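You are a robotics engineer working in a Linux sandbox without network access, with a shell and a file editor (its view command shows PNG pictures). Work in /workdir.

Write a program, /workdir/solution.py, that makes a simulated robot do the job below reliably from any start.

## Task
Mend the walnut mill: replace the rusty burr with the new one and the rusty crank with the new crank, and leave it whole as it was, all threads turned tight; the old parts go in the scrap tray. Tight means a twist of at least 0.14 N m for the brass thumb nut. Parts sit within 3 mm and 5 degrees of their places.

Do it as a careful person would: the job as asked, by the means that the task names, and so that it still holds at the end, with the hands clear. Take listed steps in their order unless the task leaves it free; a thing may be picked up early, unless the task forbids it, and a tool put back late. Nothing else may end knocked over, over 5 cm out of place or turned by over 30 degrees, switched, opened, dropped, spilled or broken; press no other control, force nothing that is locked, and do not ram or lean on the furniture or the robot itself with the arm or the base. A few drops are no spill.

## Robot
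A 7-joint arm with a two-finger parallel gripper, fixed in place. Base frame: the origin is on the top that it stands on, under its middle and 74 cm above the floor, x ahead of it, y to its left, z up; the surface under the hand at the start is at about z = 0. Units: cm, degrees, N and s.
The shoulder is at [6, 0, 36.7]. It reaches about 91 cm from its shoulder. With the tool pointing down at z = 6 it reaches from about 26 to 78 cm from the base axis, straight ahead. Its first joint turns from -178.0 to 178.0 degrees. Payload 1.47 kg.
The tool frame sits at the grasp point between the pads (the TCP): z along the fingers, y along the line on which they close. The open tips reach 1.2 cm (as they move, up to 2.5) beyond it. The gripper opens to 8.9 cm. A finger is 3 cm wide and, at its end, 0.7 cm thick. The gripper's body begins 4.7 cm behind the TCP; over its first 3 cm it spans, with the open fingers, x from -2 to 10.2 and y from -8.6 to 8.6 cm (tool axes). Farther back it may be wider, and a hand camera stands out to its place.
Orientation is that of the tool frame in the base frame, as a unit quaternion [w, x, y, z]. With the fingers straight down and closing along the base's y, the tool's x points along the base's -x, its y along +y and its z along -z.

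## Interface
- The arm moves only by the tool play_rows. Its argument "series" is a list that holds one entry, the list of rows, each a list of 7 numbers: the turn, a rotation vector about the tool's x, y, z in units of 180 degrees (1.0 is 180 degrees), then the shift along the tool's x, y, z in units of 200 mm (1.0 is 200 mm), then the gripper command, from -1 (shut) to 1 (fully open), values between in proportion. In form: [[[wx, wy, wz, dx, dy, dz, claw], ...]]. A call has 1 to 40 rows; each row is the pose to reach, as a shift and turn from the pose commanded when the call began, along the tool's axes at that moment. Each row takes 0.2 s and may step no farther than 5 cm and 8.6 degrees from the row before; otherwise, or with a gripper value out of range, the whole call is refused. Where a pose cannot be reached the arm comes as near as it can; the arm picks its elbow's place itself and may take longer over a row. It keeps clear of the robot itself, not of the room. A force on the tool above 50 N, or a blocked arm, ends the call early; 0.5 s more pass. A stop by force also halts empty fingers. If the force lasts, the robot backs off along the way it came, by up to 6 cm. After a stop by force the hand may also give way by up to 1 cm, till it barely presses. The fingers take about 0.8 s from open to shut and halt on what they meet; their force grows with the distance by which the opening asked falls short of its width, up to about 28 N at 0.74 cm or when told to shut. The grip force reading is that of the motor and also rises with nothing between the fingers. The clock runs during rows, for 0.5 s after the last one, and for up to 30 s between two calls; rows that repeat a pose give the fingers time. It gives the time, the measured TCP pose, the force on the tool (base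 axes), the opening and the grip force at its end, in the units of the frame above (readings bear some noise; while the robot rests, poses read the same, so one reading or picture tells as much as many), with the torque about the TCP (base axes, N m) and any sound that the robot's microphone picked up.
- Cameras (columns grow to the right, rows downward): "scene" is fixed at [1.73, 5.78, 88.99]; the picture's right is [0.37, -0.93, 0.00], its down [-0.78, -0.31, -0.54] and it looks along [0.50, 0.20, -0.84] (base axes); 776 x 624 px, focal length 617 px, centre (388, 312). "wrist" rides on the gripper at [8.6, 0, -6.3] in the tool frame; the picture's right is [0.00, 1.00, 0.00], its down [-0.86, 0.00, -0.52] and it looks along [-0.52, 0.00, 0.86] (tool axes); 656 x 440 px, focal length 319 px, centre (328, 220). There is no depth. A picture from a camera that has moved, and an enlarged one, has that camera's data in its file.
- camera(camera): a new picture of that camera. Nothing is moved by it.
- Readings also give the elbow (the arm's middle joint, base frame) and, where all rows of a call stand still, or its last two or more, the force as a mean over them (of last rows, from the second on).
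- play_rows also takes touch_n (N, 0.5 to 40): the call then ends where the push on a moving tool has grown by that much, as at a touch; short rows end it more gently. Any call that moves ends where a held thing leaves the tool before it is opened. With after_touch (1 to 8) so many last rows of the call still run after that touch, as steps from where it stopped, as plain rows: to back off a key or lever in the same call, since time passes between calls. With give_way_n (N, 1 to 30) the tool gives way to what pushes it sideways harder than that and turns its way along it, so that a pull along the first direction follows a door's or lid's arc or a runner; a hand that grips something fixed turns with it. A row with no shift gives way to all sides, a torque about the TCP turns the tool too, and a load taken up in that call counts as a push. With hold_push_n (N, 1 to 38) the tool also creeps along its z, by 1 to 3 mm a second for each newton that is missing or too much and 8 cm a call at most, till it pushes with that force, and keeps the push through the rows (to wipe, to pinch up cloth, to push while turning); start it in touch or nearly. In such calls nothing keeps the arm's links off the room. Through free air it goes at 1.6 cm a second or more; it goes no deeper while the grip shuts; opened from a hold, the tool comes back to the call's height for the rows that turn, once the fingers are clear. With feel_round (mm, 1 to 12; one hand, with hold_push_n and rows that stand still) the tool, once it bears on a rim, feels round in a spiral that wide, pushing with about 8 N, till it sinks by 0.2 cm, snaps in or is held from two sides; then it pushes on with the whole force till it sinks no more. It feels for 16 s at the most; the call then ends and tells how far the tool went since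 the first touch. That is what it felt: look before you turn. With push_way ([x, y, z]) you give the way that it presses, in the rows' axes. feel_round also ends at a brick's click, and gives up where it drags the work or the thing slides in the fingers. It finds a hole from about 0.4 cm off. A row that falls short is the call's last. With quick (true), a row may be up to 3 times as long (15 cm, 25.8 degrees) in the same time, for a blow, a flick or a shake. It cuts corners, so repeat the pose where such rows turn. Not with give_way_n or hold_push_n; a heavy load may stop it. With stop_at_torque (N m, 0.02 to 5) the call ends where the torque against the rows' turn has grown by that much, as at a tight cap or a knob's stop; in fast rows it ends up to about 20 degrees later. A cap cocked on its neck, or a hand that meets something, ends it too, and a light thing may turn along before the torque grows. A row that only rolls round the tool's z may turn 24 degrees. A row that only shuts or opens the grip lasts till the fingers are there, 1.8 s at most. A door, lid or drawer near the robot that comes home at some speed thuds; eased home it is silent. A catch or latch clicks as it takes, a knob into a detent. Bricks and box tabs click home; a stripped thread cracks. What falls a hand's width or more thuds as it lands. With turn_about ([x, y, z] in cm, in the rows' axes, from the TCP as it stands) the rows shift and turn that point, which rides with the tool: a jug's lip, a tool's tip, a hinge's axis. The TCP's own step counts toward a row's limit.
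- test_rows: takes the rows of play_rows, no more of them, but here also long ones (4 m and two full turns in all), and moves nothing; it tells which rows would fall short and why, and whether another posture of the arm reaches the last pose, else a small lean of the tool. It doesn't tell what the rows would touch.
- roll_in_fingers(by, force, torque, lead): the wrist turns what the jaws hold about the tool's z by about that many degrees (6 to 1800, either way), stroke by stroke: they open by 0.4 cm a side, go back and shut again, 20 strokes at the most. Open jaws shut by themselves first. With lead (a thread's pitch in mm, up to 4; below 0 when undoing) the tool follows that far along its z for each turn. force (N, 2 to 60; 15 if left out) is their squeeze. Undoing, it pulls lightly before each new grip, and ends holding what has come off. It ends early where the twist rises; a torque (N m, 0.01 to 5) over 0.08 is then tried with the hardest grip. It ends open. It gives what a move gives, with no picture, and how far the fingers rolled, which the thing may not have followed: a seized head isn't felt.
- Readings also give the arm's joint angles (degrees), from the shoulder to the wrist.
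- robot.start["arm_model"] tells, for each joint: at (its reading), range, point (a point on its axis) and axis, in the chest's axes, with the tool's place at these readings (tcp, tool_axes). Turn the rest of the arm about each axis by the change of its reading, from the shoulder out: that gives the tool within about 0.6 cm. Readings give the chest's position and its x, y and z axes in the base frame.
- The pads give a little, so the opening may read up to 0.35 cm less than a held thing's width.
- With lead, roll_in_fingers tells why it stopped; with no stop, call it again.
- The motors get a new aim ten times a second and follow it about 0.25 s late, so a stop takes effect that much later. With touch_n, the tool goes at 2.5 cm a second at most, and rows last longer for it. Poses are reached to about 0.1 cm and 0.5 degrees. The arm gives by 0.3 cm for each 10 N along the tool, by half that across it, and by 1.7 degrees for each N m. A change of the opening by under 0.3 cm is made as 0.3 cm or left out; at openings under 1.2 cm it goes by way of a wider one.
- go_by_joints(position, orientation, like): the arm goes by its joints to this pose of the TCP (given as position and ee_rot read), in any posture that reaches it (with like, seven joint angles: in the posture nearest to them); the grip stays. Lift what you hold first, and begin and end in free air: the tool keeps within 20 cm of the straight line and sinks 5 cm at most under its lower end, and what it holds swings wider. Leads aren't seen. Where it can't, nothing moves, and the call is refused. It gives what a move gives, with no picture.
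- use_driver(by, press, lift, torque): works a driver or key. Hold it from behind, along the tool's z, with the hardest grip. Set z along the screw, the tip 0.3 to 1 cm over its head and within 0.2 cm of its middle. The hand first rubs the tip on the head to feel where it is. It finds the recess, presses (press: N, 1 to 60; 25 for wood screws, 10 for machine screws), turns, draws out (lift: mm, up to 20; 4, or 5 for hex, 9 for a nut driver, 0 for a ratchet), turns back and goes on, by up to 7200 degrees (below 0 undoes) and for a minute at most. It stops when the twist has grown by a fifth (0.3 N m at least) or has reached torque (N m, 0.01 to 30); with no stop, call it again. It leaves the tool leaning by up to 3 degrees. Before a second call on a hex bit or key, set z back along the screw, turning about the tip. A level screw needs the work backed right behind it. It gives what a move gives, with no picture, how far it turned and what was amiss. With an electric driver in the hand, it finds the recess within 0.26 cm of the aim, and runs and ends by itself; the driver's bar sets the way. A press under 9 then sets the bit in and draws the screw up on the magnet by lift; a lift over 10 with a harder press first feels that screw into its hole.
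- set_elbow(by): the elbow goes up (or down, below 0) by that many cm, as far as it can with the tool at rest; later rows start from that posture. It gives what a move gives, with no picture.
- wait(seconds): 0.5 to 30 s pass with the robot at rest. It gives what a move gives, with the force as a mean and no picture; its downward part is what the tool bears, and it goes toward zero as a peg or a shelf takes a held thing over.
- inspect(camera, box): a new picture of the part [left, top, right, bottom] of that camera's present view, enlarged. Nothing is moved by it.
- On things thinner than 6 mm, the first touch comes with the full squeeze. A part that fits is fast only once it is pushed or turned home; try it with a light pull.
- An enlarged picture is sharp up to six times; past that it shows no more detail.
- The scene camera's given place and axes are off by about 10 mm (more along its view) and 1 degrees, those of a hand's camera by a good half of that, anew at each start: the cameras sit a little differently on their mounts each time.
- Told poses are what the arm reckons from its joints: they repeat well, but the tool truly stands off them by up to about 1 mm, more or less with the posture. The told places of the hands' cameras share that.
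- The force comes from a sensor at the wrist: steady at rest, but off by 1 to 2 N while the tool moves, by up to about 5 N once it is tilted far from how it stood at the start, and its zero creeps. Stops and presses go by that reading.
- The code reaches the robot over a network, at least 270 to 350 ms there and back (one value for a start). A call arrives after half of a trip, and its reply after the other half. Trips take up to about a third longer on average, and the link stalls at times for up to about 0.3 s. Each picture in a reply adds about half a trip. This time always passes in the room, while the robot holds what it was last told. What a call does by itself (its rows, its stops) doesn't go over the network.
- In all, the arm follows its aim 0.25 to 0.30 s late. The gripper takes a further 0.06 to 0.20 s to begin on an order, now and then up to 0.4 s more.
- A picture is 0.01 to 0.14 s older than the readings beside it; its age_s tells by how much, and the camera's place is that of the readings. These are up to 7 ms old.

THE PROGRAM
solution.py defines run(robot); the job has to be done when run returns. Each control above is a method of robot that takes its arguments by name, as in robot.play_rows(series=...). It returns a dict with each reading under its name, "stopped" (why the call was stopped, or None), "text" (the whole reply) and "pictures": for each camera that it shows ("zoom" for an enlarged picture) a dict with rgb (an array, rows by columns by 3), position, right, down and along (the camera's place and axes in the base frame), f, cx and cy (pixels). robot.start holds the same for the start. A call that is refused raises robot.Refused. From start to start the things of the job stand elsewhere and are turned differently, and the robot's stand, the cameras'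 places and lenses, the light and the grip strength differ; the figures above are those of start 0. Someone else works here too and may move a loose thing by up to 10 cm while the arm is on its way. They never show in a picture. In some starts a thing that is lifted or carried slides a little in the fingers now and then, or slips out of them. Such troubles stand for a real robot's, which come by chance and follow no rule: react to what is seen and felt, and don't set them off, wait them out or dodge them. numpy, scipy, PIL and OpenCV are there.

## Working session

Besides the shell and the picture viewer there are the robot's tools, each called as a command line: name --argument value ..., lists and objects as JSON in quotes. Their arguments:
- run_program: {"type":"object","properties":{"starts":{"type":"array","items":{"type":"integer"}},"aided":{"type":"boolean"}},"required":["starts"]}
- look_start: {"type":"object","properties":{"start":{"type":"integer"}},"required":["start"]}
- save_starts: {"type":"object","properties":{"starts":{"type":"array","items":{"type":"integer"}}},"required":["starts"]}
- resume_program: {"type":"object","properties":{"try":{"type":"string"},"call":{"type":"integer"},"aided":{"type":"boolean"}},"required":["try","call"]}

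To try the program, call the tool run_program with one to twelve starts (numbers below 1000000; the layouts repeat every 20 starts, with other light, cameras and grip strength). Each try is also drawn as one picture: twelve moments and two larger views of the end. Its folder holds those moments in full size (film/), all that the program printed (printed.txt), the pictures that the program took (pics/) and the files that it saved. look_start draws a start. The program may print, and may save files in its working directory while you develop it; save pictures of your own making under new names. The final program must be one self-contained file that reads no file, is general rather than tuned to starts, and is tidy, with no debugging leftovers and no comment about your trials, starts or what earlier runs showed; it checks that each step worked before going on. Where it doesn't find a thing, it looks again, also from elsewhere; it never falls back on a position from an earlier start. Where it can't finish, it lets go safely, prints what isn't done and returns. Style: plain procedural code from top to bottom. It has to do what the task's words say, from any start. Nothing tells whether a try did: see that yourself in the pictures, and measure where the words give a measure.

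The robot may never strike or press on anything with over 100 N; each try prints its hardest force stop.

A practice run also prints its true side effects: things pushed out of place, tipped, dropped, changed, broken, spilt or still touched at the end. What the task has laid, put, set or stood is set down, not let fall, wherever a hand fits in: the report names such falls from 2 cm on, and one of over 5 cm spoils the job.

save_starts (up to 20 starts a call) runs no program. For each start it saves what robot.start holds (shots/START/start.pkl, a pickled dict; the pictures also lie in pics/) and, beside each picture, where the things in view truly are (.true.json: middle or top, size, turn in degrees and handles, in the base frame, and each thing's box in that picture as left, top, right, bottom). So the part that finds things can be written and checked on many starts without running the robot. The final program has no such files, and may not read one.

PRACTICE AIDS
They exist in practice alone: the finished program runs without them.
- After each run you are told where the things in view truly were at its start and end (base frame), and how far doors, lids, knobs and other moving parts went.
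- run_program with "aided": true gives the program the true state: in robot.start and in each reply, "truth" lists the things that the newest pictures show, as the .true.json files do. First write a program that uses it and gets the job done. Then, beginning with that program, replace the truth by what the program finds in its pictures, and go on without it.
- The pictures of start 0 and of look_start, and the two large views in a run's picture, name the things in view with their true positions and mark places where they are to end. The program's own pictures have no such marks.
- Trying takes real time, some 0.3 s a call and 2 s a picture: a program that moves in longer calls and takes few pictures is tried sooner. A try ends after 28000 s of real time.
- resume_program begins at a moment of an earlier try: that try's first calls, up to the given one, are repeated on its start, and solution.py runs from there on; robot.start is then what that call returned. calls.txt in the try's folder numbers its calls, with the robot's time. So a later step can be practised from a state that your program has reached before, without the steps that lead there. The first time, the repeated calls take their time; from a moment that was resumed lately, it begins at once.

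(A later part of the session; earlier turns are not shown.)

run_program --starts '[612,613,614,615,616,617,618,619,620,621,622,623]' --aided false

```text
start 612: the program ran to its end; ended at 553 s after 265 calls; force stops 0; side effects: none; picture: runs/086_start612/film.png
truly, at the start (base frame, cm): new burr middle [40.7, 1.2, 4.4], turned 120.0 degrees; enamel hopper middle [47.4, 16.3, 9.8], turned -135.0 degrees; new crank middle [30.1, 22.9, 2.3], turned -36.0 degrees; brass thumb nut middle [47.4, 16.3, 15.3], turned -135.0 degrees; rusty burr middle [47.4, 16.3, 9.9], turned -135.0 degrees; rusty crank middle [44.5, 13.3, 15.5], turned -135.0 degrees; scrap top [65.1, 36.8, 0.4], turned -135.0 degrees; leaflet middle [70.5, -7.2, 13.3], turned -129.0 degrees
truly, at the end (base frame, cm): new burr middle [47.4, 16.2, 9.9], turned 136.0 degrees; enamel hopper middle [47.4, 16.3, 9.8], turned -135.0 degrees; new crank middle [44.5, 13.3, 15.5], turned -134.0 degrees; brass thumb nut middle [47.4, 16.3, 15.3], turned 6.0 degrees; rusty burr middle [70.2, 39.0, 4.8], turned -126.0 degrees; rusty crank middle [65.0, 39.1, 2.7], turned 75.0 degrees; scrap top [65.1, 36.8, 0.4], turned -135.0 degrees; leaflet middle [70.5, -7.2, 13.3], turned -129.0 degrees; scrap tray middle [65.1, 36.8, 1.4], turned -135.0 degrees

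start 613: the program ran to its end; ended at 584 s after 293 calls; force stops 0; side effects: none; picture: runs/086_start613/film.png
truly, at the start (base frame, cm): new burr middle [26.5, 3.2, 4.4], turned 119.0 degrees; enamel hopper middle [50.9, 26.9, 9.8], turned -135.0 degrees; new crank middle [48.3, 3.1, 2.3], turned -143.0 degrees; brass thumb nut middle [50.9, 26.9, 15.3], turned -135.0 degrees; rusty burr middle [50.9, 26.9, 9.9], turned -135.0 degrees; rusty crank middle [48.0, 24.0, 15.5], turned -135.0 degrees; scrap top [68.6, 47.4, 0.4], turned -135.0 degrees
truly, at the end (base frame, cm): new burr middle [51.0, 26.9, 9.9], turned 137.0 degrees; enamel hopper middle [50.9, 26.9, 9.8], turned -135.0 degrees; new crank middle [48.1, 23.9, 15.5], turned -134.0 degrees; brass thumb nut middle [50.9, 26.9, 15.3], turned 33.0 degrees; rusty burr middle [70.9, 45.5, 4.8], turned -134.0 degrees; rusty crank middle [67.2, 48.4, 2.7], turned 76.0 degrees; scrap top [68.6, 47.4, 0.4], turned -135.0 degrees; leaflet middle [68.3, -1.8, 13.3], turned -129.0 degrees; scrap tray middle [68.6, 47.4, 1.4], turned -135.0 degrees

start 614: the program ran to its end; ended at 856 s after 416 calls; force stops 0; side effects: none; picture: runs/086_start614/film.png
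truly, at the start (base frame, cm): new burr middle [51.8, 9.5, 4.4], turned -16.0 degrees; enamel hopper middle [47.4, 23.3, 9.8], turned -135.0 degrees; new crank middle [34.1, 6.5, 2.3], turned 81.0 degrees; brass thumb nut middle [47.4, 23.3, 15.3], turned -135.0 degrees; rusty burr middle [47.4, 23.3, 9.9], turned -135.0 degrees; rusty crank middle [44.5, 20.4, 15.5], turned -135.0 degrees; scrap top [65.1, 43.8, 0.4], turned -135.0 degrees; leaflet middle [58.7, -7.2, 13.3], turned -137.0 degrees
truly, at the end (base frame, cm): new burr middle [47.4, 23.3, 9.9], turned 46.0 degrees; enamel hopper middle [47.4, 23.3, 9.8], turned -135.0 degrees; new crank middle [44.5, 20.3, 15.5], turned -134.0 degrees; brass thumb nut middle [47.4, 23.3, 15.3], turned 40.0 degrees; rusty burr middle [69.7, 46.1, 4.8], turned -133.0 degrees; rusty crank middle [64.6, 46.4, 2.7], turned 75.0 degrees; scrap top [65.1, 43.8, 0.4], turned -135.0 degrees; leaflet middle [58.7, -7.2, 13.3], turned -137.0 degrees; scrap tray middle [65.1, 43.8, 1.4], turned -135.0 degrees

start 615: the program ran to its end; ended at 642 s after 296 calls; force stops 0; side effects: none; picture: runs/086_start615/film.png
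truly, at the start (base frame, cm): new burr middle [45.2, 10.0, 4.4], turned 116.0 degrees; enamel hopper middle [43.8, 26.9, 9.8], turned -135.0 degrees; new crank middle [32.6, 18.7, 2.3], turned -41.0 degrees; brass thumb nut middle [43.8, 26.9, 15.3], turned -135.0 degrees; rusty burr middle [43.8, 26.9, 9.9], turned -135.0 degrees; rusty crank middle [40.9, 24.0, 15.5], turned -135.0 degrees; scrap top [61.5, 47.4, 0.4], turned -135.0 degrees
truly, at the end (base frame, cm): new burr middle [43.9, 26.9, 9.9], turned 135.0 degrees; enamel hopper middle [43.8, 26.9, 9.8], turned -135.0 degrees; new crank middle [41.0, 24.0, 15.5], turned -135.0 degrees; brass thumb nut middle [43.8, 26.9, 15.3], turned 6.0 degrees; rusty burr middle [66.1, 49.7, 4.8], turned -125.0 degrees; rusty crank middle [60.9, 49.8, 2.7], turned 75.0 degrees; scrap top [61.5, 47.4, 0.4], turned -135.0 degrees; leaflet middle [71.6, 12.1, 13.3], turned -127.0 degrees; scrap tray middle [61.5, 47.4, 1.4], turned -135.0 degrees

start 616: the program ran to its end; ended at 590 s after 281 calls; force stops 0; side effects: none; picture: runs/086_start616/film.png
truly, at the start (base frame, cm): new burr middle [74.6, 16.1, 4.4], turned 176.0 degrees; enamel hopper middle [50.0, 27.0, 9.8], turned 0.0 degrees; new crank middle [38.7, 25.9, 2.3], turned -106.0 degrees; brass thumb nut middle [50.0, 27.0, 15.3], turned 0.0 degrees; rusty burr middle [50.0, 27.0, 9.9], turned 0.0 degrees; rusty crank middle [54.1, 27.0, 15.5], turned 0.0 degrees; scrap top [23.0, 25.0, 0.4], turned 0.0 degrees
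truly, at the end (base frame, cm): new burr middle [50.0, 27.0, 9.9], turned -178.0 degrees; enamel hopper middle [50.0, 27.0, 9.8], turned 0.0 degrees; new crank middle [54.1, 27.0, 15.5], turned 0.0 degrees; brass thumb nut middle [50.0, 27.0, 15.3], turned 133.0 degrees; rusty burr middle [18.0, 26.7, 4.8], turned 24.0 degrees; rusty crank middle [21.5, 22.8, 2.7], turned -150.0 degrees; scrap top [23.0, 25.0, 0.4], turned 0.0 degrees; leaflet middle [51.9, 57.3, 13.3], turned 1.0 degrees; scrap tray middle [23.0, 25.0, 1.4], turned 0.0 degrees

start 617: the program ran to its end; ended at 590 s after 276 calls; force stops 0; side effects: none; picture: runs/086_start617/film.png
truly, at the start (base frame, cm): new burr middle [66.4, -15.7, 4.4], turned -163.0 degrees; enamel hopper middle [55.0, -12.0, 9.8], turned 180.0 degrees; new crank middle [30.6, -1.5, 2.3], turned 45.0 degrees; brass thumb nut middle [55.0, -12.0, 15.3], turned -180.0 degrees; rusty burr middle [55.0, -12.0, 9.9], turned 180.0 degrees; rusty crank middle [50.9, -12.0, 15.5], turned -180.0 degrees; scrap top [82.0, -10.0, 0.4], turned 180.0 degrees; leaflet middle [48.2, -31.3, 13.3], turned -180.0 degrees
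truly, at the end (base frame, cm): new burr middle [55.1, -12.0, 9.9], turned -180.0 degrees; enamel hopper middle [55.0, -12.0, 9.8], turned -180.0 degrees; new crank middle [51.0, -12.1, 15.5], turned 180.0 degrees; brass thumb nut middle [55.0, -12.0, 15.3], turned -23.0 degrees; rusty burr middle [85.0, -7.3, 4.8], turned -164.0 degrees; rusty crank middle [83.5, -12.1, 2.7], turned -30.0 degrees; scrap top [82.0, -10.0, 0.4], turned -180.0 degrees; leaflet middle [48.2, -31.3, 13.3], turned -180.0 degrees; scrap tray middle [82.0, -10.0, 1.4], turned -180.0 degrees

start 618: the program ran to its end; ended at 606 s after 274 calls; force stops 0; side effects: none; picture: runs/086_start618/film.png
truly, at the start (base frame, cm): new burr middle [38.8, 13.8, 4.4], turned 80.0 degrees; enamel hopper middle [47.4, 30.4, 9.8], turned -135.0 degrees; new crank middle [25.3, 35.9, 2.3], turned -69.0 degrees; brass thumb nut middle [47.4, 30.4, 15.3], turned -135.0 degrees; rusty burr middle [47.4, 30.4, 9.9], turned -135.0 degrees; rusty crank middle [44.5, 27.5, 15.5], turned -135.0 degrees; scrap top [65.1, 50.9, 0.4], turned -135.0 degrees
truly, at the end (base frame, cm): new burr middle [47.4, 30.4, 9.9], turned 135.0 degrees; enamel hopper middle [47.4, 30.4, 9.8], turned -135.0 degrees; new crank middle [44.6, 27.4, 15.5], turned -135.0 degrees; brass thumb nut middle [47.4, 30.4, 15.3], turned 16.0 degrees; rusty burr middle [64.2, 53.6, 4.8], turned -124.0 degrees; rusty crank middle [66.5, 49.2, 2.7], turned 15.0 degrees; scrap top [65.1, 50.9, 0.4], turned -135.0 degrees; leaflet middle [59.5, 0.3, 13.3], turned -119.0 degrees; scrap tray middle [65.1, 50.9, 1.4], turned -135.0 degrees

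start 619: the program ran to its end; ended at 598 s after 281 calls; force stops 0; side effects: none; picture: runs/086_start619/film.png
truly, at the start (base frame, cm): new burr middle [33.8, 38.2, 4.4], turned 51.0 degrees; enamel hopper middle [47.4, 23.3, 9.8], turned -135.0 degrees; new crank middle [56.7, 16.4, 2.3], turned -151.0 degrees; brass thumb nut middle [47.4, 23.3, 15.3], turned -135.0 degrees; rusty burr middle [47.4, 23.3, 9.9], turned -135.0 degrees; rusty crank middle [44.5, 20.4, 15.5], turned -135.0 degrees; scrap top [65.1, 43.8, 0.4], turned -135.0 degrees
truly, at the end (base frame, cm): new burr middle [47.4, 23.4, 9.9], turned 46.0 degrees; enamel hopper middle [47.4, 23.3, 9.8], turned -135.0 degrees; new crank middle [44.6, 20.4, 15.5], turned -134.0 degrees; brass thumb nut middle [47.4, 23.3, 15.3], turned 16.0 degrees; rusty burr middle [70.3, 46.1, 4.8], turned -135.0 degrees; rusty crank middle [65.0, 46.2, 2.7], turned 75.0 degrees; scrap top [65.1, 43.8, 0.4], turned -135.0 degrees; leaflet middle [75.8, 6.5, 13.3], turned -128.0 degrees; scrap tray middle [65.1, 43.8, 1.4], turned -135.0 degrees

start 620: the program ran to its end; ended at 563 s after 276 calls; force stops 0; side effects: none; picture: runs/086_start620/film.png
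truly, at the start (base frame, cm): new burr middle [46.4, 11.4, 4.4], turned -16.0 degrees; enamel hopper middle [54.5, 23.3, 9.8], turned -135.0 degrees; new crank middle [26.6, 6.7, 2.3], turned 126.0 degrees; brass thumb nut middle [54.5, 23.3, 15.3], turned -135.0 degrees; rusty burr middle [54.5, 23.3, 9.9], turned -135.0 degrees; rusty crank middle [51.5, 20.4, 15.5], turned -135.0 degrees; scrap top [72.1, 43.8, 0.4], turned -135.0 degrees; leaflet middle [59.8, -1.3, 13.3], turned -130.0 degrees
truly, at the end (base frame, cm): new burr middle [54.5, 23.3, 9.9], turned 46.0 degrees; enamel hopper middle [54.5, 23.3, 9.8], turned -135.0 degrees; new crank middle [51.7, 20.4, 15.5], turned -134.0 degrees; brass thumb nut middle [54.5, 23.3, 15.3], turned 5.0 degrees; rusty burr middle [70.8, 46.4, 4.8], turned -128.0 degrees; rusty crank middle [73.9, 43.0, 2.7], turned 30.0 degrees; leaflet middle [59.8, -1.3, 13.3], turned -130.0 degrees; scrap tray middle [72.2, 43.8, 1.4], turned -135.0 degrees

start 621: the program ran to its end; ended at 541 s after 260 calls; force stops 0; side effects: none; picture: runs/086_start621/film.png
truly, at the start (base frame, cm): new burr middle [41.1, 18.8, 4.4], turned 86.0 degrees; enamel hopper middle [43.8, 33.9, 9.8], turned -135.0 degrees; new crank middle [28.0, 38.7, 2.3], turned -68.0 degrees; brass thumb nut middle [43.8, 33.9, 15.3], turned -135.0 degrees; rusty burr middle [43.8, 33.9, 9.9], turned -135.0 degrees; rusty crank middle [40.9, 31.0, 15.5], turned -135.0 degrees; scrap top [61.5, 54.4, 0.4], turned -135.0 degrees
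truly, at the end (base frame, cm): new burr middle [43.9, 33.9, 9.9], turned 135.0 degrees; enamel hopper middle [43.9, 33.9, 9.8], turned -135.0 degrees; new crank middle [41.0, 31.0, 15.5], turned -135.0 degrees; brass thumb nut middle [43.8, 33.9, 15.3], turned 23.0 degrees; rusty burr middle [64.5, 53.2, 4.8], turned -129.0 degrees; rusty crank middle [60.1, 55.5, 2.7], turned 76.0 degrees; scrap top [61.5, 54.4, 0.4], turned -135.0 degrees; leaflet middle [69.0, 19.1, 13.3], turned -136.0 degrees; scrap tray middle [61.5, 54.4, 1.4], turned -135.0 degrees

start 622: the program ran to its end; ended at 891 s after 423 calls; force stops 0; side effects: none; picture: runs/086_start622/film.png
truly, at the start (base frame, cm): new burr middle [40.0, 4.8, 4.4], turned -51.0 degrees; enamel hopper middle [50.9, 26.9, 9.8], turned -135.0 degrees; new crank middle [28.8, 16.5, 2.3], turned -30.0 degrees; brass thumb nut middle [50.9, 26.9, 15.3], turned -135.0 degrees; rusty burr middle [50.9, 26.9, 9.9], turned -135.0 degrees; rusty crank middle [48.0, 24.0, 15.5], turned -135.0 degrees; scrap top [68.6, 47.4, 0.4], turned -135.0 degrees
truly, at the end (base frame, cm): new burr middle [51.0, 26.8, 9.9], turned -46.0 degrees; enamel hopper middle [50.9, 26.9, 9.8], turned -135.0 degrees; new crank middle [48.1, 24.0, 15.5], turned -135.0 degrees; brass thumb nut middle [50.9, 26.9, 15.3], turned 38.0 degrees; rusty burr middle [71.0, 45.4, 4.8], turned 172.0 degrees; rusty crank middle [67.1, 48.3, 2.7], turned 75.0 degrees; scrap top [68.6, 47.4, 0.4], turned -135.0 degrees; leaflet middle [79.2, 11.0, 13.3], turned -141.0 degrees; scrap tray middle [68.6, 47.4, 1.4], turned -135.0 degrees

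start 623: the program ran to its end; ended at 870 s after 405 calls; force stops 0; side effects: none; picture: runs/086_start623/film.png
truly, at the start (base frame, cm): new burr middle [30.6, 23.0, 4.4], turned 180.0 degrees; enamel hopper middle [17.0, 45.0, 9.8], turned -90.0 degrees; new crank middle [8.8, 46.7, 2.3], turned 93.0 degrees; brass thumb nut middle [17.0, 45.0, 15.3], turned -90.0 degrees; rusty burr middle [17.0, 45.0, 9.9], turned -90.0 degrees; rusty crank middle [17.0, 40.9, 15.5], turned -90.0 degrees; scrap top [15.0, 72.0, 0.4], turned -90.0 degrees; leaflet middle [44.5, 54.5, 13.3], turned -107.0 degrees
truly, at the end (base frame, cm): new burr middle [17.0, 45.1, 9.9], turned -89.0 degrees; enamel hopper middle [17.0, 45.0, 9.8], turned -90.0 degrees; new crank middle [17.0, 40.9, 15.5], turned -90.0 degrees; brass thumb nut middle [17.0, 45.0, 15.3], turned 67.0 degrees; rusty burr middle [16.9, 77.1, 4.8], turned -91.0 degrees; rusty crank middle [12.9, 73.6, 2.7], turned 120.0 degrees; scrap top [15.0, 72.0, 0.4], turned -90.0 degrees; leaflet middle [44.5, 54.5, 13.3], turned -107.0 degrees; scrap tray middle [15.0, 72.0, 1.4], turned -90.0 degrees
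```

run_program --starts '[624,625,626,627,628,629,630,631]' --aided false

```text
start 624: the program ran to its end; ended at 565 s after 264 calls; force stops 0; side effects: none; picture: runs/087_start624/film.png
truly, at the start (base frame, cm): new burr middle [44.7, 6.9, 4.4], turned 135.0 degrees; enamel hopper middle [54.5, 23.3, 9.8], turned -135.0 degrees; new crank middle [54.2, 10.5, 2.3], turned 102.0 degrees; brass thumb nut middle [54.5, 23.3, 15.3], turned -135.0 degrees; rusty burr middle [54.5, 23.3, 9.9], turned -135.0 degrees; rusty crank middle [51.5, 20.4, 15.5], turned -135.0 degrees; scrap top [72.1, 43.8, 0.4], turned -135.0 degrees; leaflet middle [63.8, -7.4, 13.3], turned -137.0 degrees; clay flower pot middle [41.7, -41.7, 4.9], turned -135.0 degrees
truly, at the end (base frame, cm): new burr middle [54.5, 23.3, 9.9], turned 134.0 degrees; enamel hopper middle [54.5, 23.3, 9.8], turned -135.0 degrees; new crank middle [51.6, 20.5, 15.5], turned -135.0 degrees; brass thumb nut middle [54.5, 23.3, 15.3], turned 8.0 degrees; rusty burr middle [73.9, 42.0, 4.8], turned -130.0 degrees; rusty crank middle [71.1, 45.8, 2.7], turned 61.0 degrees; scrap top [72.1, 43.8, 0.4], turned -135.0 degrees; leaflet middle [63.8, -7.4, 13.3], turned -137.0 degrees; scrap tray middle [72.1, 43.8, 1.4], turned -135.0 degrees

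start 625: the program ran to its end; ended at 592 s after 280 calls; force stops 0; side effects: none; picture: runs/087_start625/film.png
truly, at the start (base frame, cm): new burr middle [36.4, 30.2, 4.4], turned -112.0 degrees; enamel hopper middle [50.9, 19.8, 9.8], turned -135.0 degrees; new crank middle [48.0, 1.8, 2.3], turned -109.0 degrees; brass thumb nut middle [50.9, 19.8, 15.3], turned -135.0 degrees; rusty burr middle [50.9, 19.8, 9.9], turned -135.0 degrees; rusty crank middle [48.0, 16.9, 15.5], turned -135.0 degrees; scrap top [68.6, 40.3, 0.4], turned -135.0 degrees; clay flower pot middle [38.2, -45.3, 4.9], turned -135.0 degrees
truly, at the end (base frame, cm): new burr middle [51.0, 19.8, 9.9], turned -132.0 degrees; enamel hopper middle [50.9, 19.8, 9.8], turned -135.0 degrees; new crank middle [48.1, 16.9, 15.5], turned -134.0 degrees; brass thumb nut middle [50.9, 19.8, 15.3], turned 10.0 degrees; rusty burr middle [72.5, 41.9, 4.8], turned -128.0 degrees; rusty crank middle [68.0, 42.7, 2.7], turned 75.0 degrees; scrap top [68.6, 40.3, 0.4], turned -135.0 degrees; leaflet middle [74.1, -1.7, 13.3], turned -141.0 degrees; scrap tray middle [68.6, 40.3, 1.4], turned -135.0 degrees

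start 626: the program ran to its end; ended at 700 s after 339 calls; force stops 0; side effects: none; picture: runs/087_start626/film.png
truly, at the start (base frame, cm): new burr middle [51.1, 12.7, 4.4], turned 113.0 degrees; enamel hopper middle [43.8, 19.8, 9.8], turned -135.0 degrees; new crank middle [30.3, 12.9, 2.3], turned 82.0 degrees; brass thumb nut middle [43.8, 19.8, 15.3], turned -135.0 degrees; rusty burr middle [43.8, 19.8, 9.9], turned -135.0 degrees; rusty crank middle [40.9, 16.9, 15.5], turned -135.0 degrees; scrap top [61.5, 40.3, 0.4], turned -135.0 degrees; leaflet middle [59.8, -4.8, 13.3], turned -137.0 degrees
truly, at the end (base frame, cm): new burr middle [43.9, 19.8, 9.9], turned 133.0 degrees; enamel hopper middle [43.8, 19.8, 9.8], turned -135.0 degrees; new crank middle [41.0, 16.9, 15.5], turned -135.0 degrees; brass thumb nut middle [43.8, 19.8, 15.3], turned 37.0 degrees; rusty burr middle [60.3, 36.2, 4.8], turned -132.0 degrees; rusty crank middle [60.8, 42.1, 2.7], turned -165.0 degrees; scrap top [61.5, 40.3, 0.4], turned -135.0 degrees; leaflet middle [59.8, -4.8, 13.3], turned -137.0 degrees; scrap tray middle [61.5, 40.3, 1.4], turned -135.0 degrees

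start 627: the program ran to its end; ended at 638 s after 294 calls; force stops 0; side effects: none; picture: runs/087_start627/film.png
truly, at the start (base frame, cm): new burr middle [25.7, 19.3, 4.4], turned -32.0 degrees; enamel hopper middle [54.5, 23.3, 9.8], turned -135.0 degrees; new crank middle [60.7, 11.8, 2.3], turned -15.0 degrees; brass thumb nut middle [54.5, 23.3, 15.3], turned -135.0 degrees; rusty burr middle [54.5, 23.3, 9.9], turned -135.0 degrees; rusty crank middle [51.5, 20.4, 15.5], turned -135.0 degrees; scrap top [72.1, 43.8, 0.4], turned -135.0 degrees; clay flower pot middle [41.7, -41.7, 4.9], turned -135.0 degrees
truly, at the end (base frame, cm): new burr middle [54.5, 23.3, 9.9], turned -46.0 degrees; enamel hopper middle [54.5, 23.3, 9.8], turned -135.0 degrees; new crank middle [51.7, 20.4, 15.5], turned -135.0 degrees; brass thumb nut middle [54.5, 23.3, 15.3], turned 8.0 degrees; rusty burr middle [70.6, 45.7, 4.8], turned -129.0 degrees; rusty crank middle [74.5, 43.2, 2.7], turned 31.0 degrees; scrap top [72.1, 43.8, 0.4], turned -135.0 degrees; leaflet middle [73.4, -1.2, 13.3], turned -134.0 degrees; scrap tray middle [72.1, 43.8, 1.4], turned -135.0 degrees

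start 628: the program ran to its end; ended at 583 s after 270 calls; force stops 0; side effects: none; picture: runs/087_start628/film.png
truly, at the start (base frame, cm): new burr middle [21.7, -2.9, 4.4], turned -40.0 degrees; enamel hopper middle [50.0, -7.0, 9.8], turned 180.0 degrees; new crank middle [29.4, -5.5, 2.3], turned 80.0 degrees; brass thumb nut middle [50.0, -7.0, 15.3], turned -180.0 degrees; rusty burr middle [50.0, -7.0, 9.9], turned 180.0 degrees; rusty crank middle [45.9, -7.0, 15.5], turned -180.0 degrees; scrap top [77.0, -5.0, 0.4], turned 180.0 degrees; leaflet middle [41.1, -41.0, 13.3], turned 175.0 degrees
truly, at the end (base frame, cm): new burr middle [50.0, -7.0, 9.9], turned 0.0 degrees; enamel hopper middle [50.0, -7.0, 9.8], turned -180.0 degrees; new crank middle [45.9, -7.1, 15.5], turned -179.0 degrees; brass thumb nut middle [50.0, -7.0, 15.3], turned -84.0 degrees; rusty burr middle [80.0, -7.8, 4.8], turned -170.0 degrees; rusty crank middle [78.5, -3.0, 2.7], turned 30.0 degrees; scrap top [77.1, -5.0, 0.4], turned 180.0 degrees; scrap tray middle [77.1, -5.0, 1.4], turned 180.0 degrees; leaflet middle [41.1, -41.0, 13.3], turned 175.0 degrees

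start 629: the program ran to its end; ended at 569 s after 270 calls; force stops 0; side effects: none; picture: runs/087_start629/film.png
truly, at the start (base frame, cm): new burr middle [43.3, 11.7, 4.4], turned 47.0 degrees; enamel hopper middle [43.8, 26.9, 9.8], turned -135.0 degrees; new crank middle [33.3, 3.4, 2.3], turned -113.0 degrees; brass thumb nut middle [43.8, 26.9, 15.3], turned -135.0 degrees; rusty burr middle [43.8, 26.9, 9.9], turned -135.0 degrees; rusty crank middle [40.9, 24.0, 15.5], turned -135.0 degrees; scrap top [61.5, 47.4, 0.4], turned -135.0 degrees; leaflet middle [66.2, 10.6, 13.3], turned -138.0 degrees; scrap tray middle [61.5, 47.4, 1.4], turned -135.0 degrees
truly, at the end (base frame, cm): new burr middle [43.9, 26.9, 9.9], turned 46.0 degrees; enamel hopper middle [43.8, 26.9, 9.8], turned -135.0 degrees; new crank middle [41.0, 23.9, 15.5], turned -134.0 degrees; brass thumb nut middle [43.8, 26.9, 15.3], turned 19.0 degrees; rusty burr middle [66.7, 49.6, 4.8], turned -125.0 degrees; rusty crank middle [61.5, 50.0, 2.7], turned 75.0 degrees; scrap top [61.5, 47.4, 0.4], turned -135.0 degrees; leaflet middle [66.2, 10.6, 13.3], turned -138.0 degrees; scrap tray middle [61.5, 47.4, 1.4], turned -135.0 degrees

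start 630: the program ran to its end; ended at 563 s after 259 calls; force stops 0; side effects: none; picture: runs/087_start630/film.png
truly, at the start (base frame, cm): new burr middle [25.5, 28.1, 4.4], turned 120.0 degrees; enamel hopper middle [40.3, 16.3, 9.8], turned -135.0 degrees; new crank middle [31.1, -1.5, 2.3], turned -172.0 degrees; brass thumb nut middle [40.3, 16.3, 15.3], turned -135.0 degrees; rusty burr middle [40.3, 16.3, 9.9], turned -135.0 degrees; rusty crank middle [37.4, 13.3, 15.5], turned -135.0 degrees; scrap top [58.0, 36.8, 0.4], turned -135.0 degrees; leaflet middle [62.0, -10.8, 13.3], turned -132.0 degrees
truly, at the end (base frame, cm): new burr middle [40.4, 16.3, 9.9], turned 45.0 degrees; enamel hopper middle [40.3, 16.3, 9.8], turned -135.0 degrees; new crank middle [37.5, 13.3, 15.5], turned -134.0 degrees; brass thumb nut middle [40.3, 16.3, 15.3], turned 39.0 degrees; rusty burr middle [53.5, 34.4, 4.8], turned -126.0 degrees; rusty crank middle [58.7, 34.2, 2.7], turned -105.0 degrees; scrap top [58.0, 36.8, 0.4], turned -135.0 degrees; leaflet middle [62.0, -10.8, 13.3], turned -132.0 degrees; scrap tray middle [58.0, 36.8, 1.4], turned -135.0 degrees

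start 631: the program ran to its end; ended at 574 s after 266 calls; force stops 0; side effects: none; picture: runs/087_start631/film.png
truly, at the start (base frame, cm): new burr middle [52.6, 11.1, 4.4], turned 114.0 degrees; enamel hopper middle [43.8, 19.8, 9.8], turned -135.0 degrees; new crank middle [22.4, 10.0, 2.3], turned 105.0 degrees; brass thumb nut middle [43.8, 19.8, 15.3], turned -135.0 degrees; rusty burr middle [43.8, 19.8, 9.9], turned -135.0 degrees; rusty crank middle [40.9, 16.9, 15.5], turned -135.0 degrees; scrap top [61.5, 40.3, 0.4], turned -135.0 degrees; scrap tray middle [61.5, 40.3, 1.4], turned -135.0 degrees
truly, at the end (base frame, cm): new burr middle [43.9, 19.8, 9.9], turned 135.0 degrees; enamel hopper middle [43.8, 19.8, 9.8], turned -135.0 degrees; new crank middle [40.9, 16.9, 15.5], turned -135.0 degrees; brass thumb nut middle [43.8, 19.8, 15.3], turned -13.0 degrees; rusty burr middle [59.8, 36.2, 4.8], turned -131.0 degrees; rusty crank middle [60.2, 42.2, 2.7], turned -165.0 degrees; scrap top [61.5, 40.3, 0.4], turned -135.0 degrees; leaflet middle [64.9, -0.4, 13.3], turned -138.0 degrees; scrap tray middle [61.5, 40.3, 1.4], turned -135.0 degrees
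```

View /workdir/runs/086_start622/film.png

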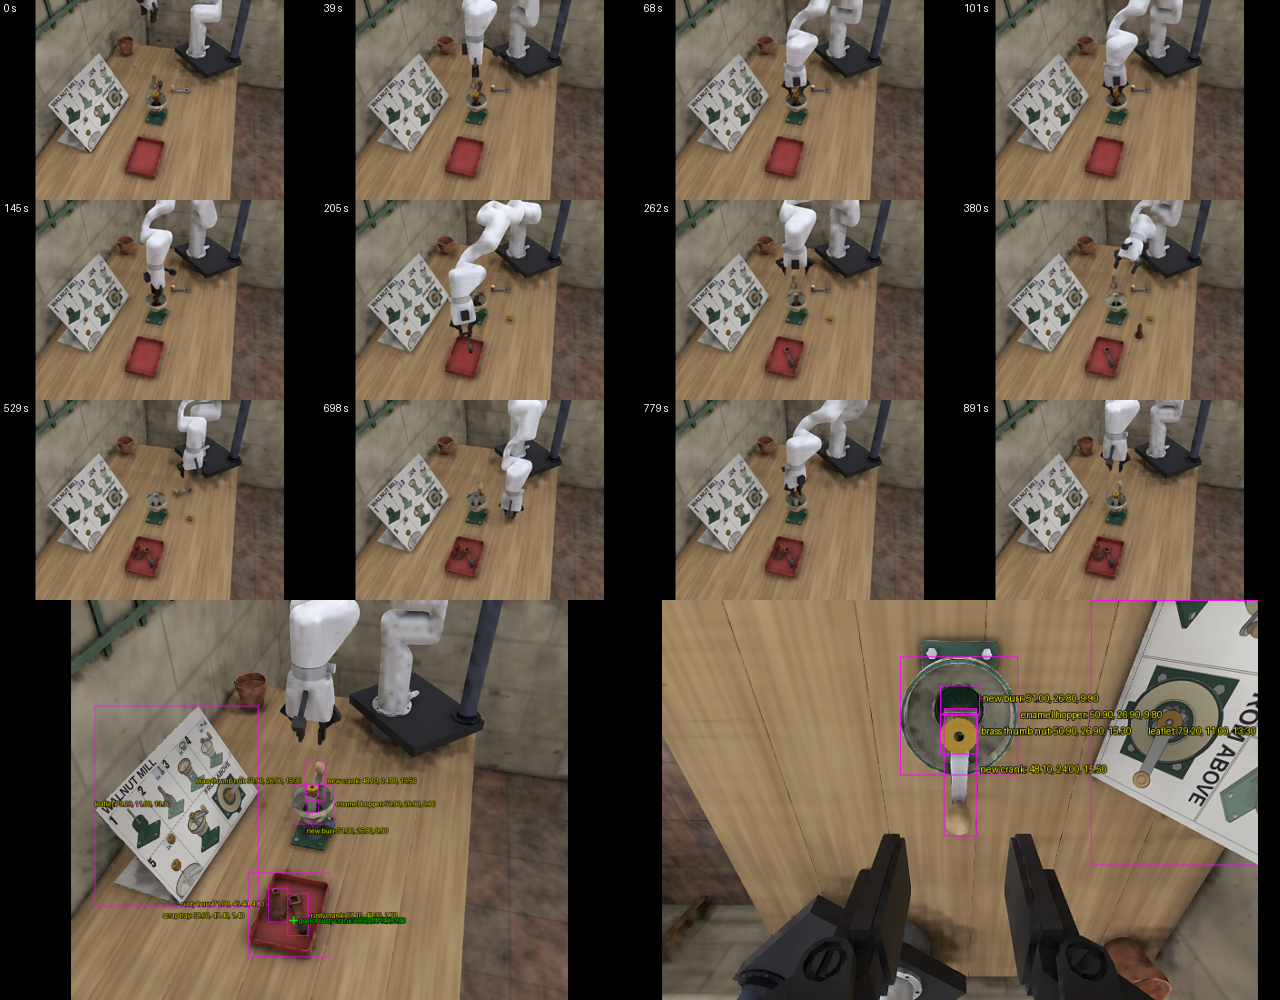

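```bash
cd /workdir; md5sum solution.py; ls -d runs/086* runs/087*; for s in 614 622 623 626 612; do d=$(ls -d runs/08[67]_start$s); echo "== $d"; ls $d; wc -l $d/calls.txt; cat $d/printed.txt | tail -8; done
```

```text
a333c869f601ec7ca1fc96e70b13c602  solution.py
runs/086_start612
runs/086_start613
runs/086_start614
runs/086_start615
runs/086_start616
runs/086_start617
runs/086_start618
runs/086_start619
runs/086_start620
runs/086_start621
runs/086_start622
runs/086_start623
runs/087_start624
runs/087_start625
runs/087_start626
runs/087_start627
runs/087_start628
runs/087_start629
runs/087_start630
runs/087_start631
== runs/086_start614
calls.txt
film
film.png
pics
printed.txt
solution.py
416 runs/086_start614/calls.txt
== runs/086_start622
calls.txt
film
film.png
pics
printed.txt
solution.py
423 runs/086_start622/calls.txt
== runs/086_start623
calls.txt
film
film.png
pics
printed.txt
solution.py
405 runs/086_start623/calls.txt
== runs/087_start626
calls.txt
film
film.png
pics
printed.txt
solution.py
339 runs/087_start626/calls.txt
== runs/086_start612
calls.txt
film
film.png
pics
printed.txt
solution.py
265 runs/086_start612/calls.txt
```

```bash
cd /workdir; for d in runs/086_start* runs/087_start*; do [ -d $d ] && echo "$d calls=$(wc -l < $d/calls.txt) last=$(tail -1 $d/calls.txt | cut -c1-60) left=$(grep -ci -E 'leaves|left the|slipp|thud' $d/calls.txt)"; done; head -5 runs/086_start614/calls.txt | cut -c1-300
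```

```text
runs/086_start612 calls=265 last=265 552.8 s play_rows left=0
runs/086_start613 calls=293 last=293 583.8 s play_rows left=0
runs/086_start614 calls=416 last=416 856.2 s play_rows left=0
runs/086_start615 calls=296 last=296 641.3 s play_rows left=0
runs/086_start616 calls=281 last=281 589.7 s play_rows left=0
runs/086_start617 calls=276 last=276 589.6 s play_rows left=0
runs/086_start618 calls=274 last=274 606.0 s play_rows left=0
runs/086_start619 calls=281 last=281 597.4 s play_rows left=0
runs/086_start620 calls=276 last=276 562.6 s play_rows left=0
runs/086_start621 calls=260 last=260 540.5 s play_rows left=0
runs/086_start622 calls=423 last=423 891.1 s play_rows left=0
runs/086_start623 calls=405 last=405 870.1 s play_rows left=0
runs/087_start624 calls=264 last=264 565.1 s play_rows left=0
runs/087_start625 calls=280 last=280 592.3 s play_rows left=0
runs/087_start626 calls=339 last=339 699.7 s play_rows left=0
runs/087_start627 calls=294 last=294 638.2 s play_rows left=0
runs/087_start628 calls=270 last=270 582.5 s play_rows left=0
runs/087_start629 calls=270 last=270 569.0 s play_rows left=0
runs/087_start630 calls=259 last=259 563.3 s play_rows left=0
runs/087_start631 calls=266 last=266 574.2 s play_rows left=0
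1 1.2 s play_rows
2 3.1 s play_rows
3 6.7 s go_by_joints
4 8.0 s play_rows
5 8.3 s camera
```

View /workdir/runs/086_start614/film.png

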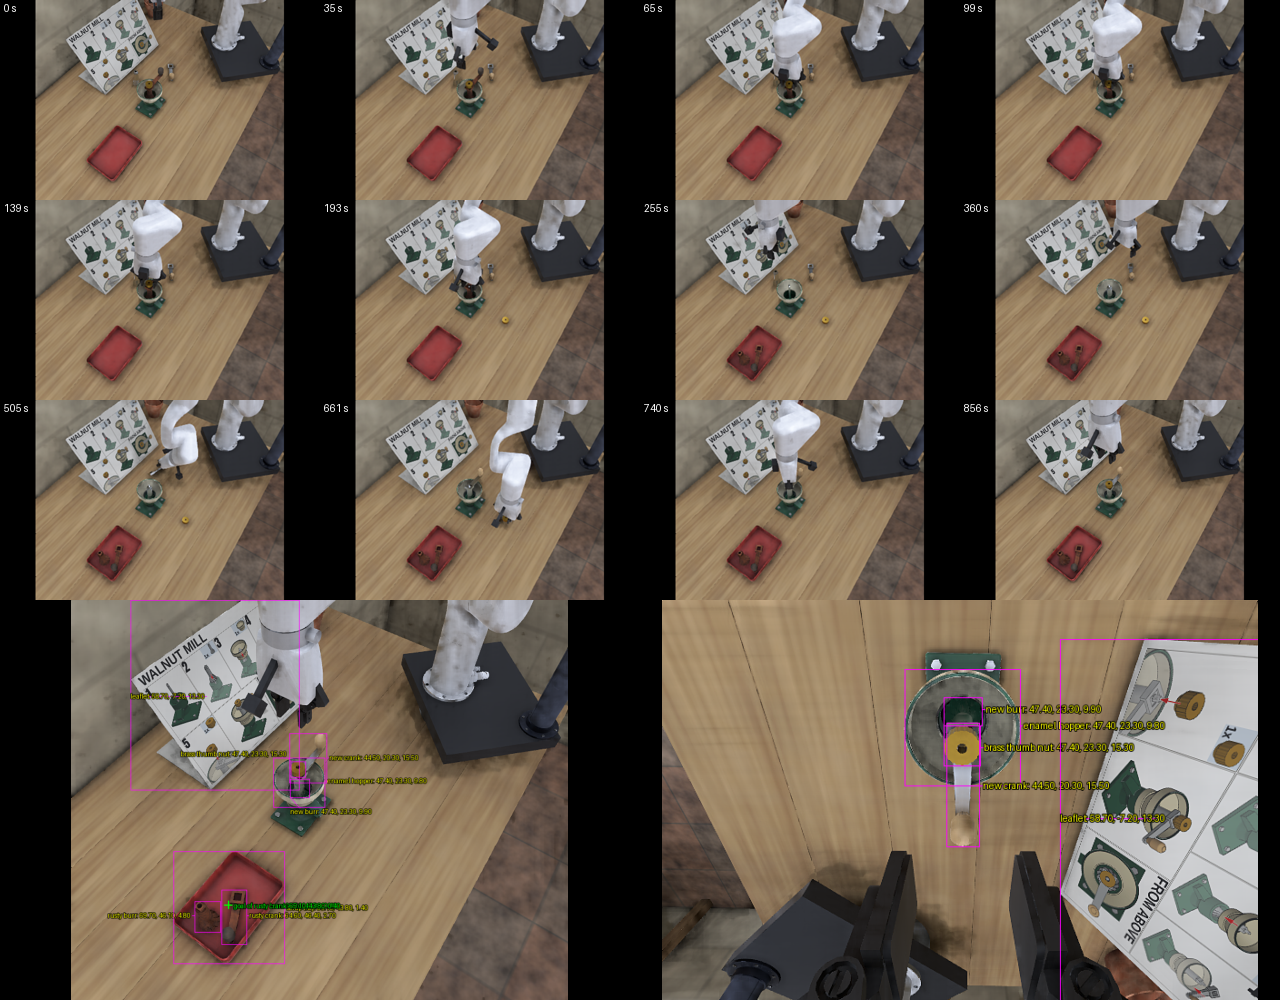

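View /workdir/runs/086_start623/film.png

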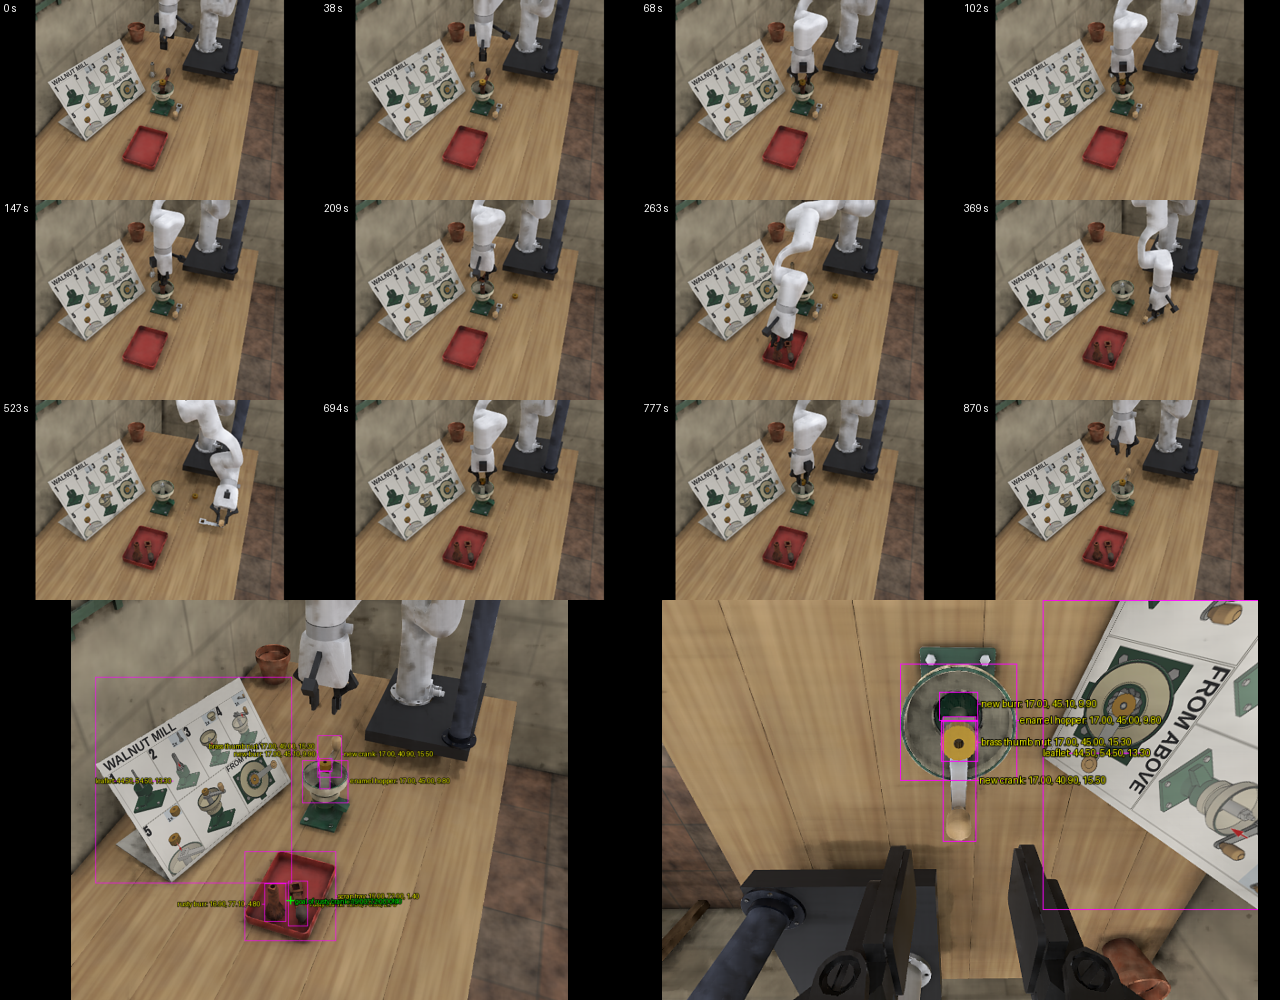

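View /workdir/runs/087_start626/film.png

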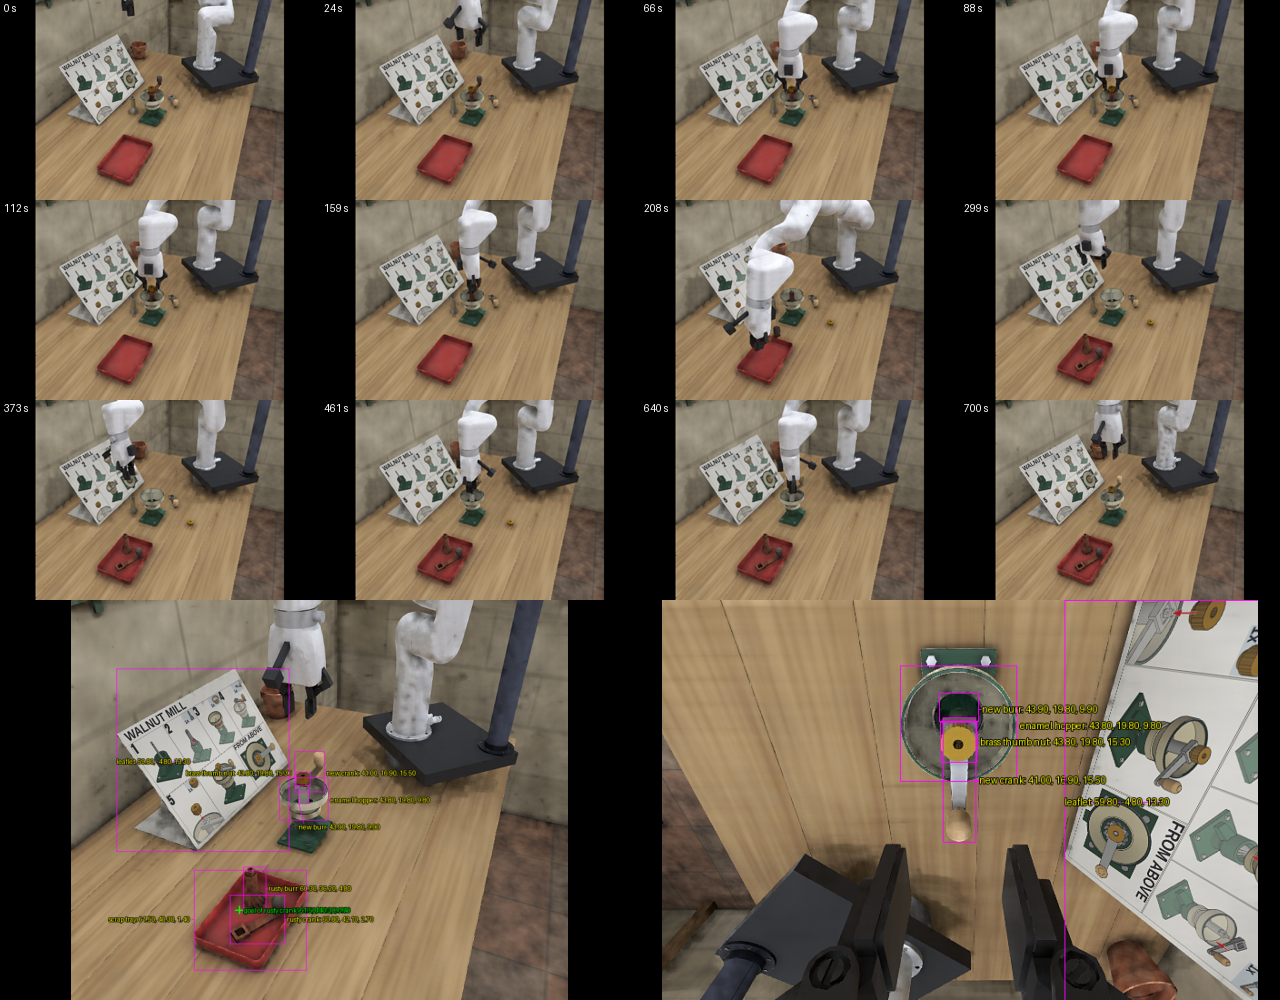

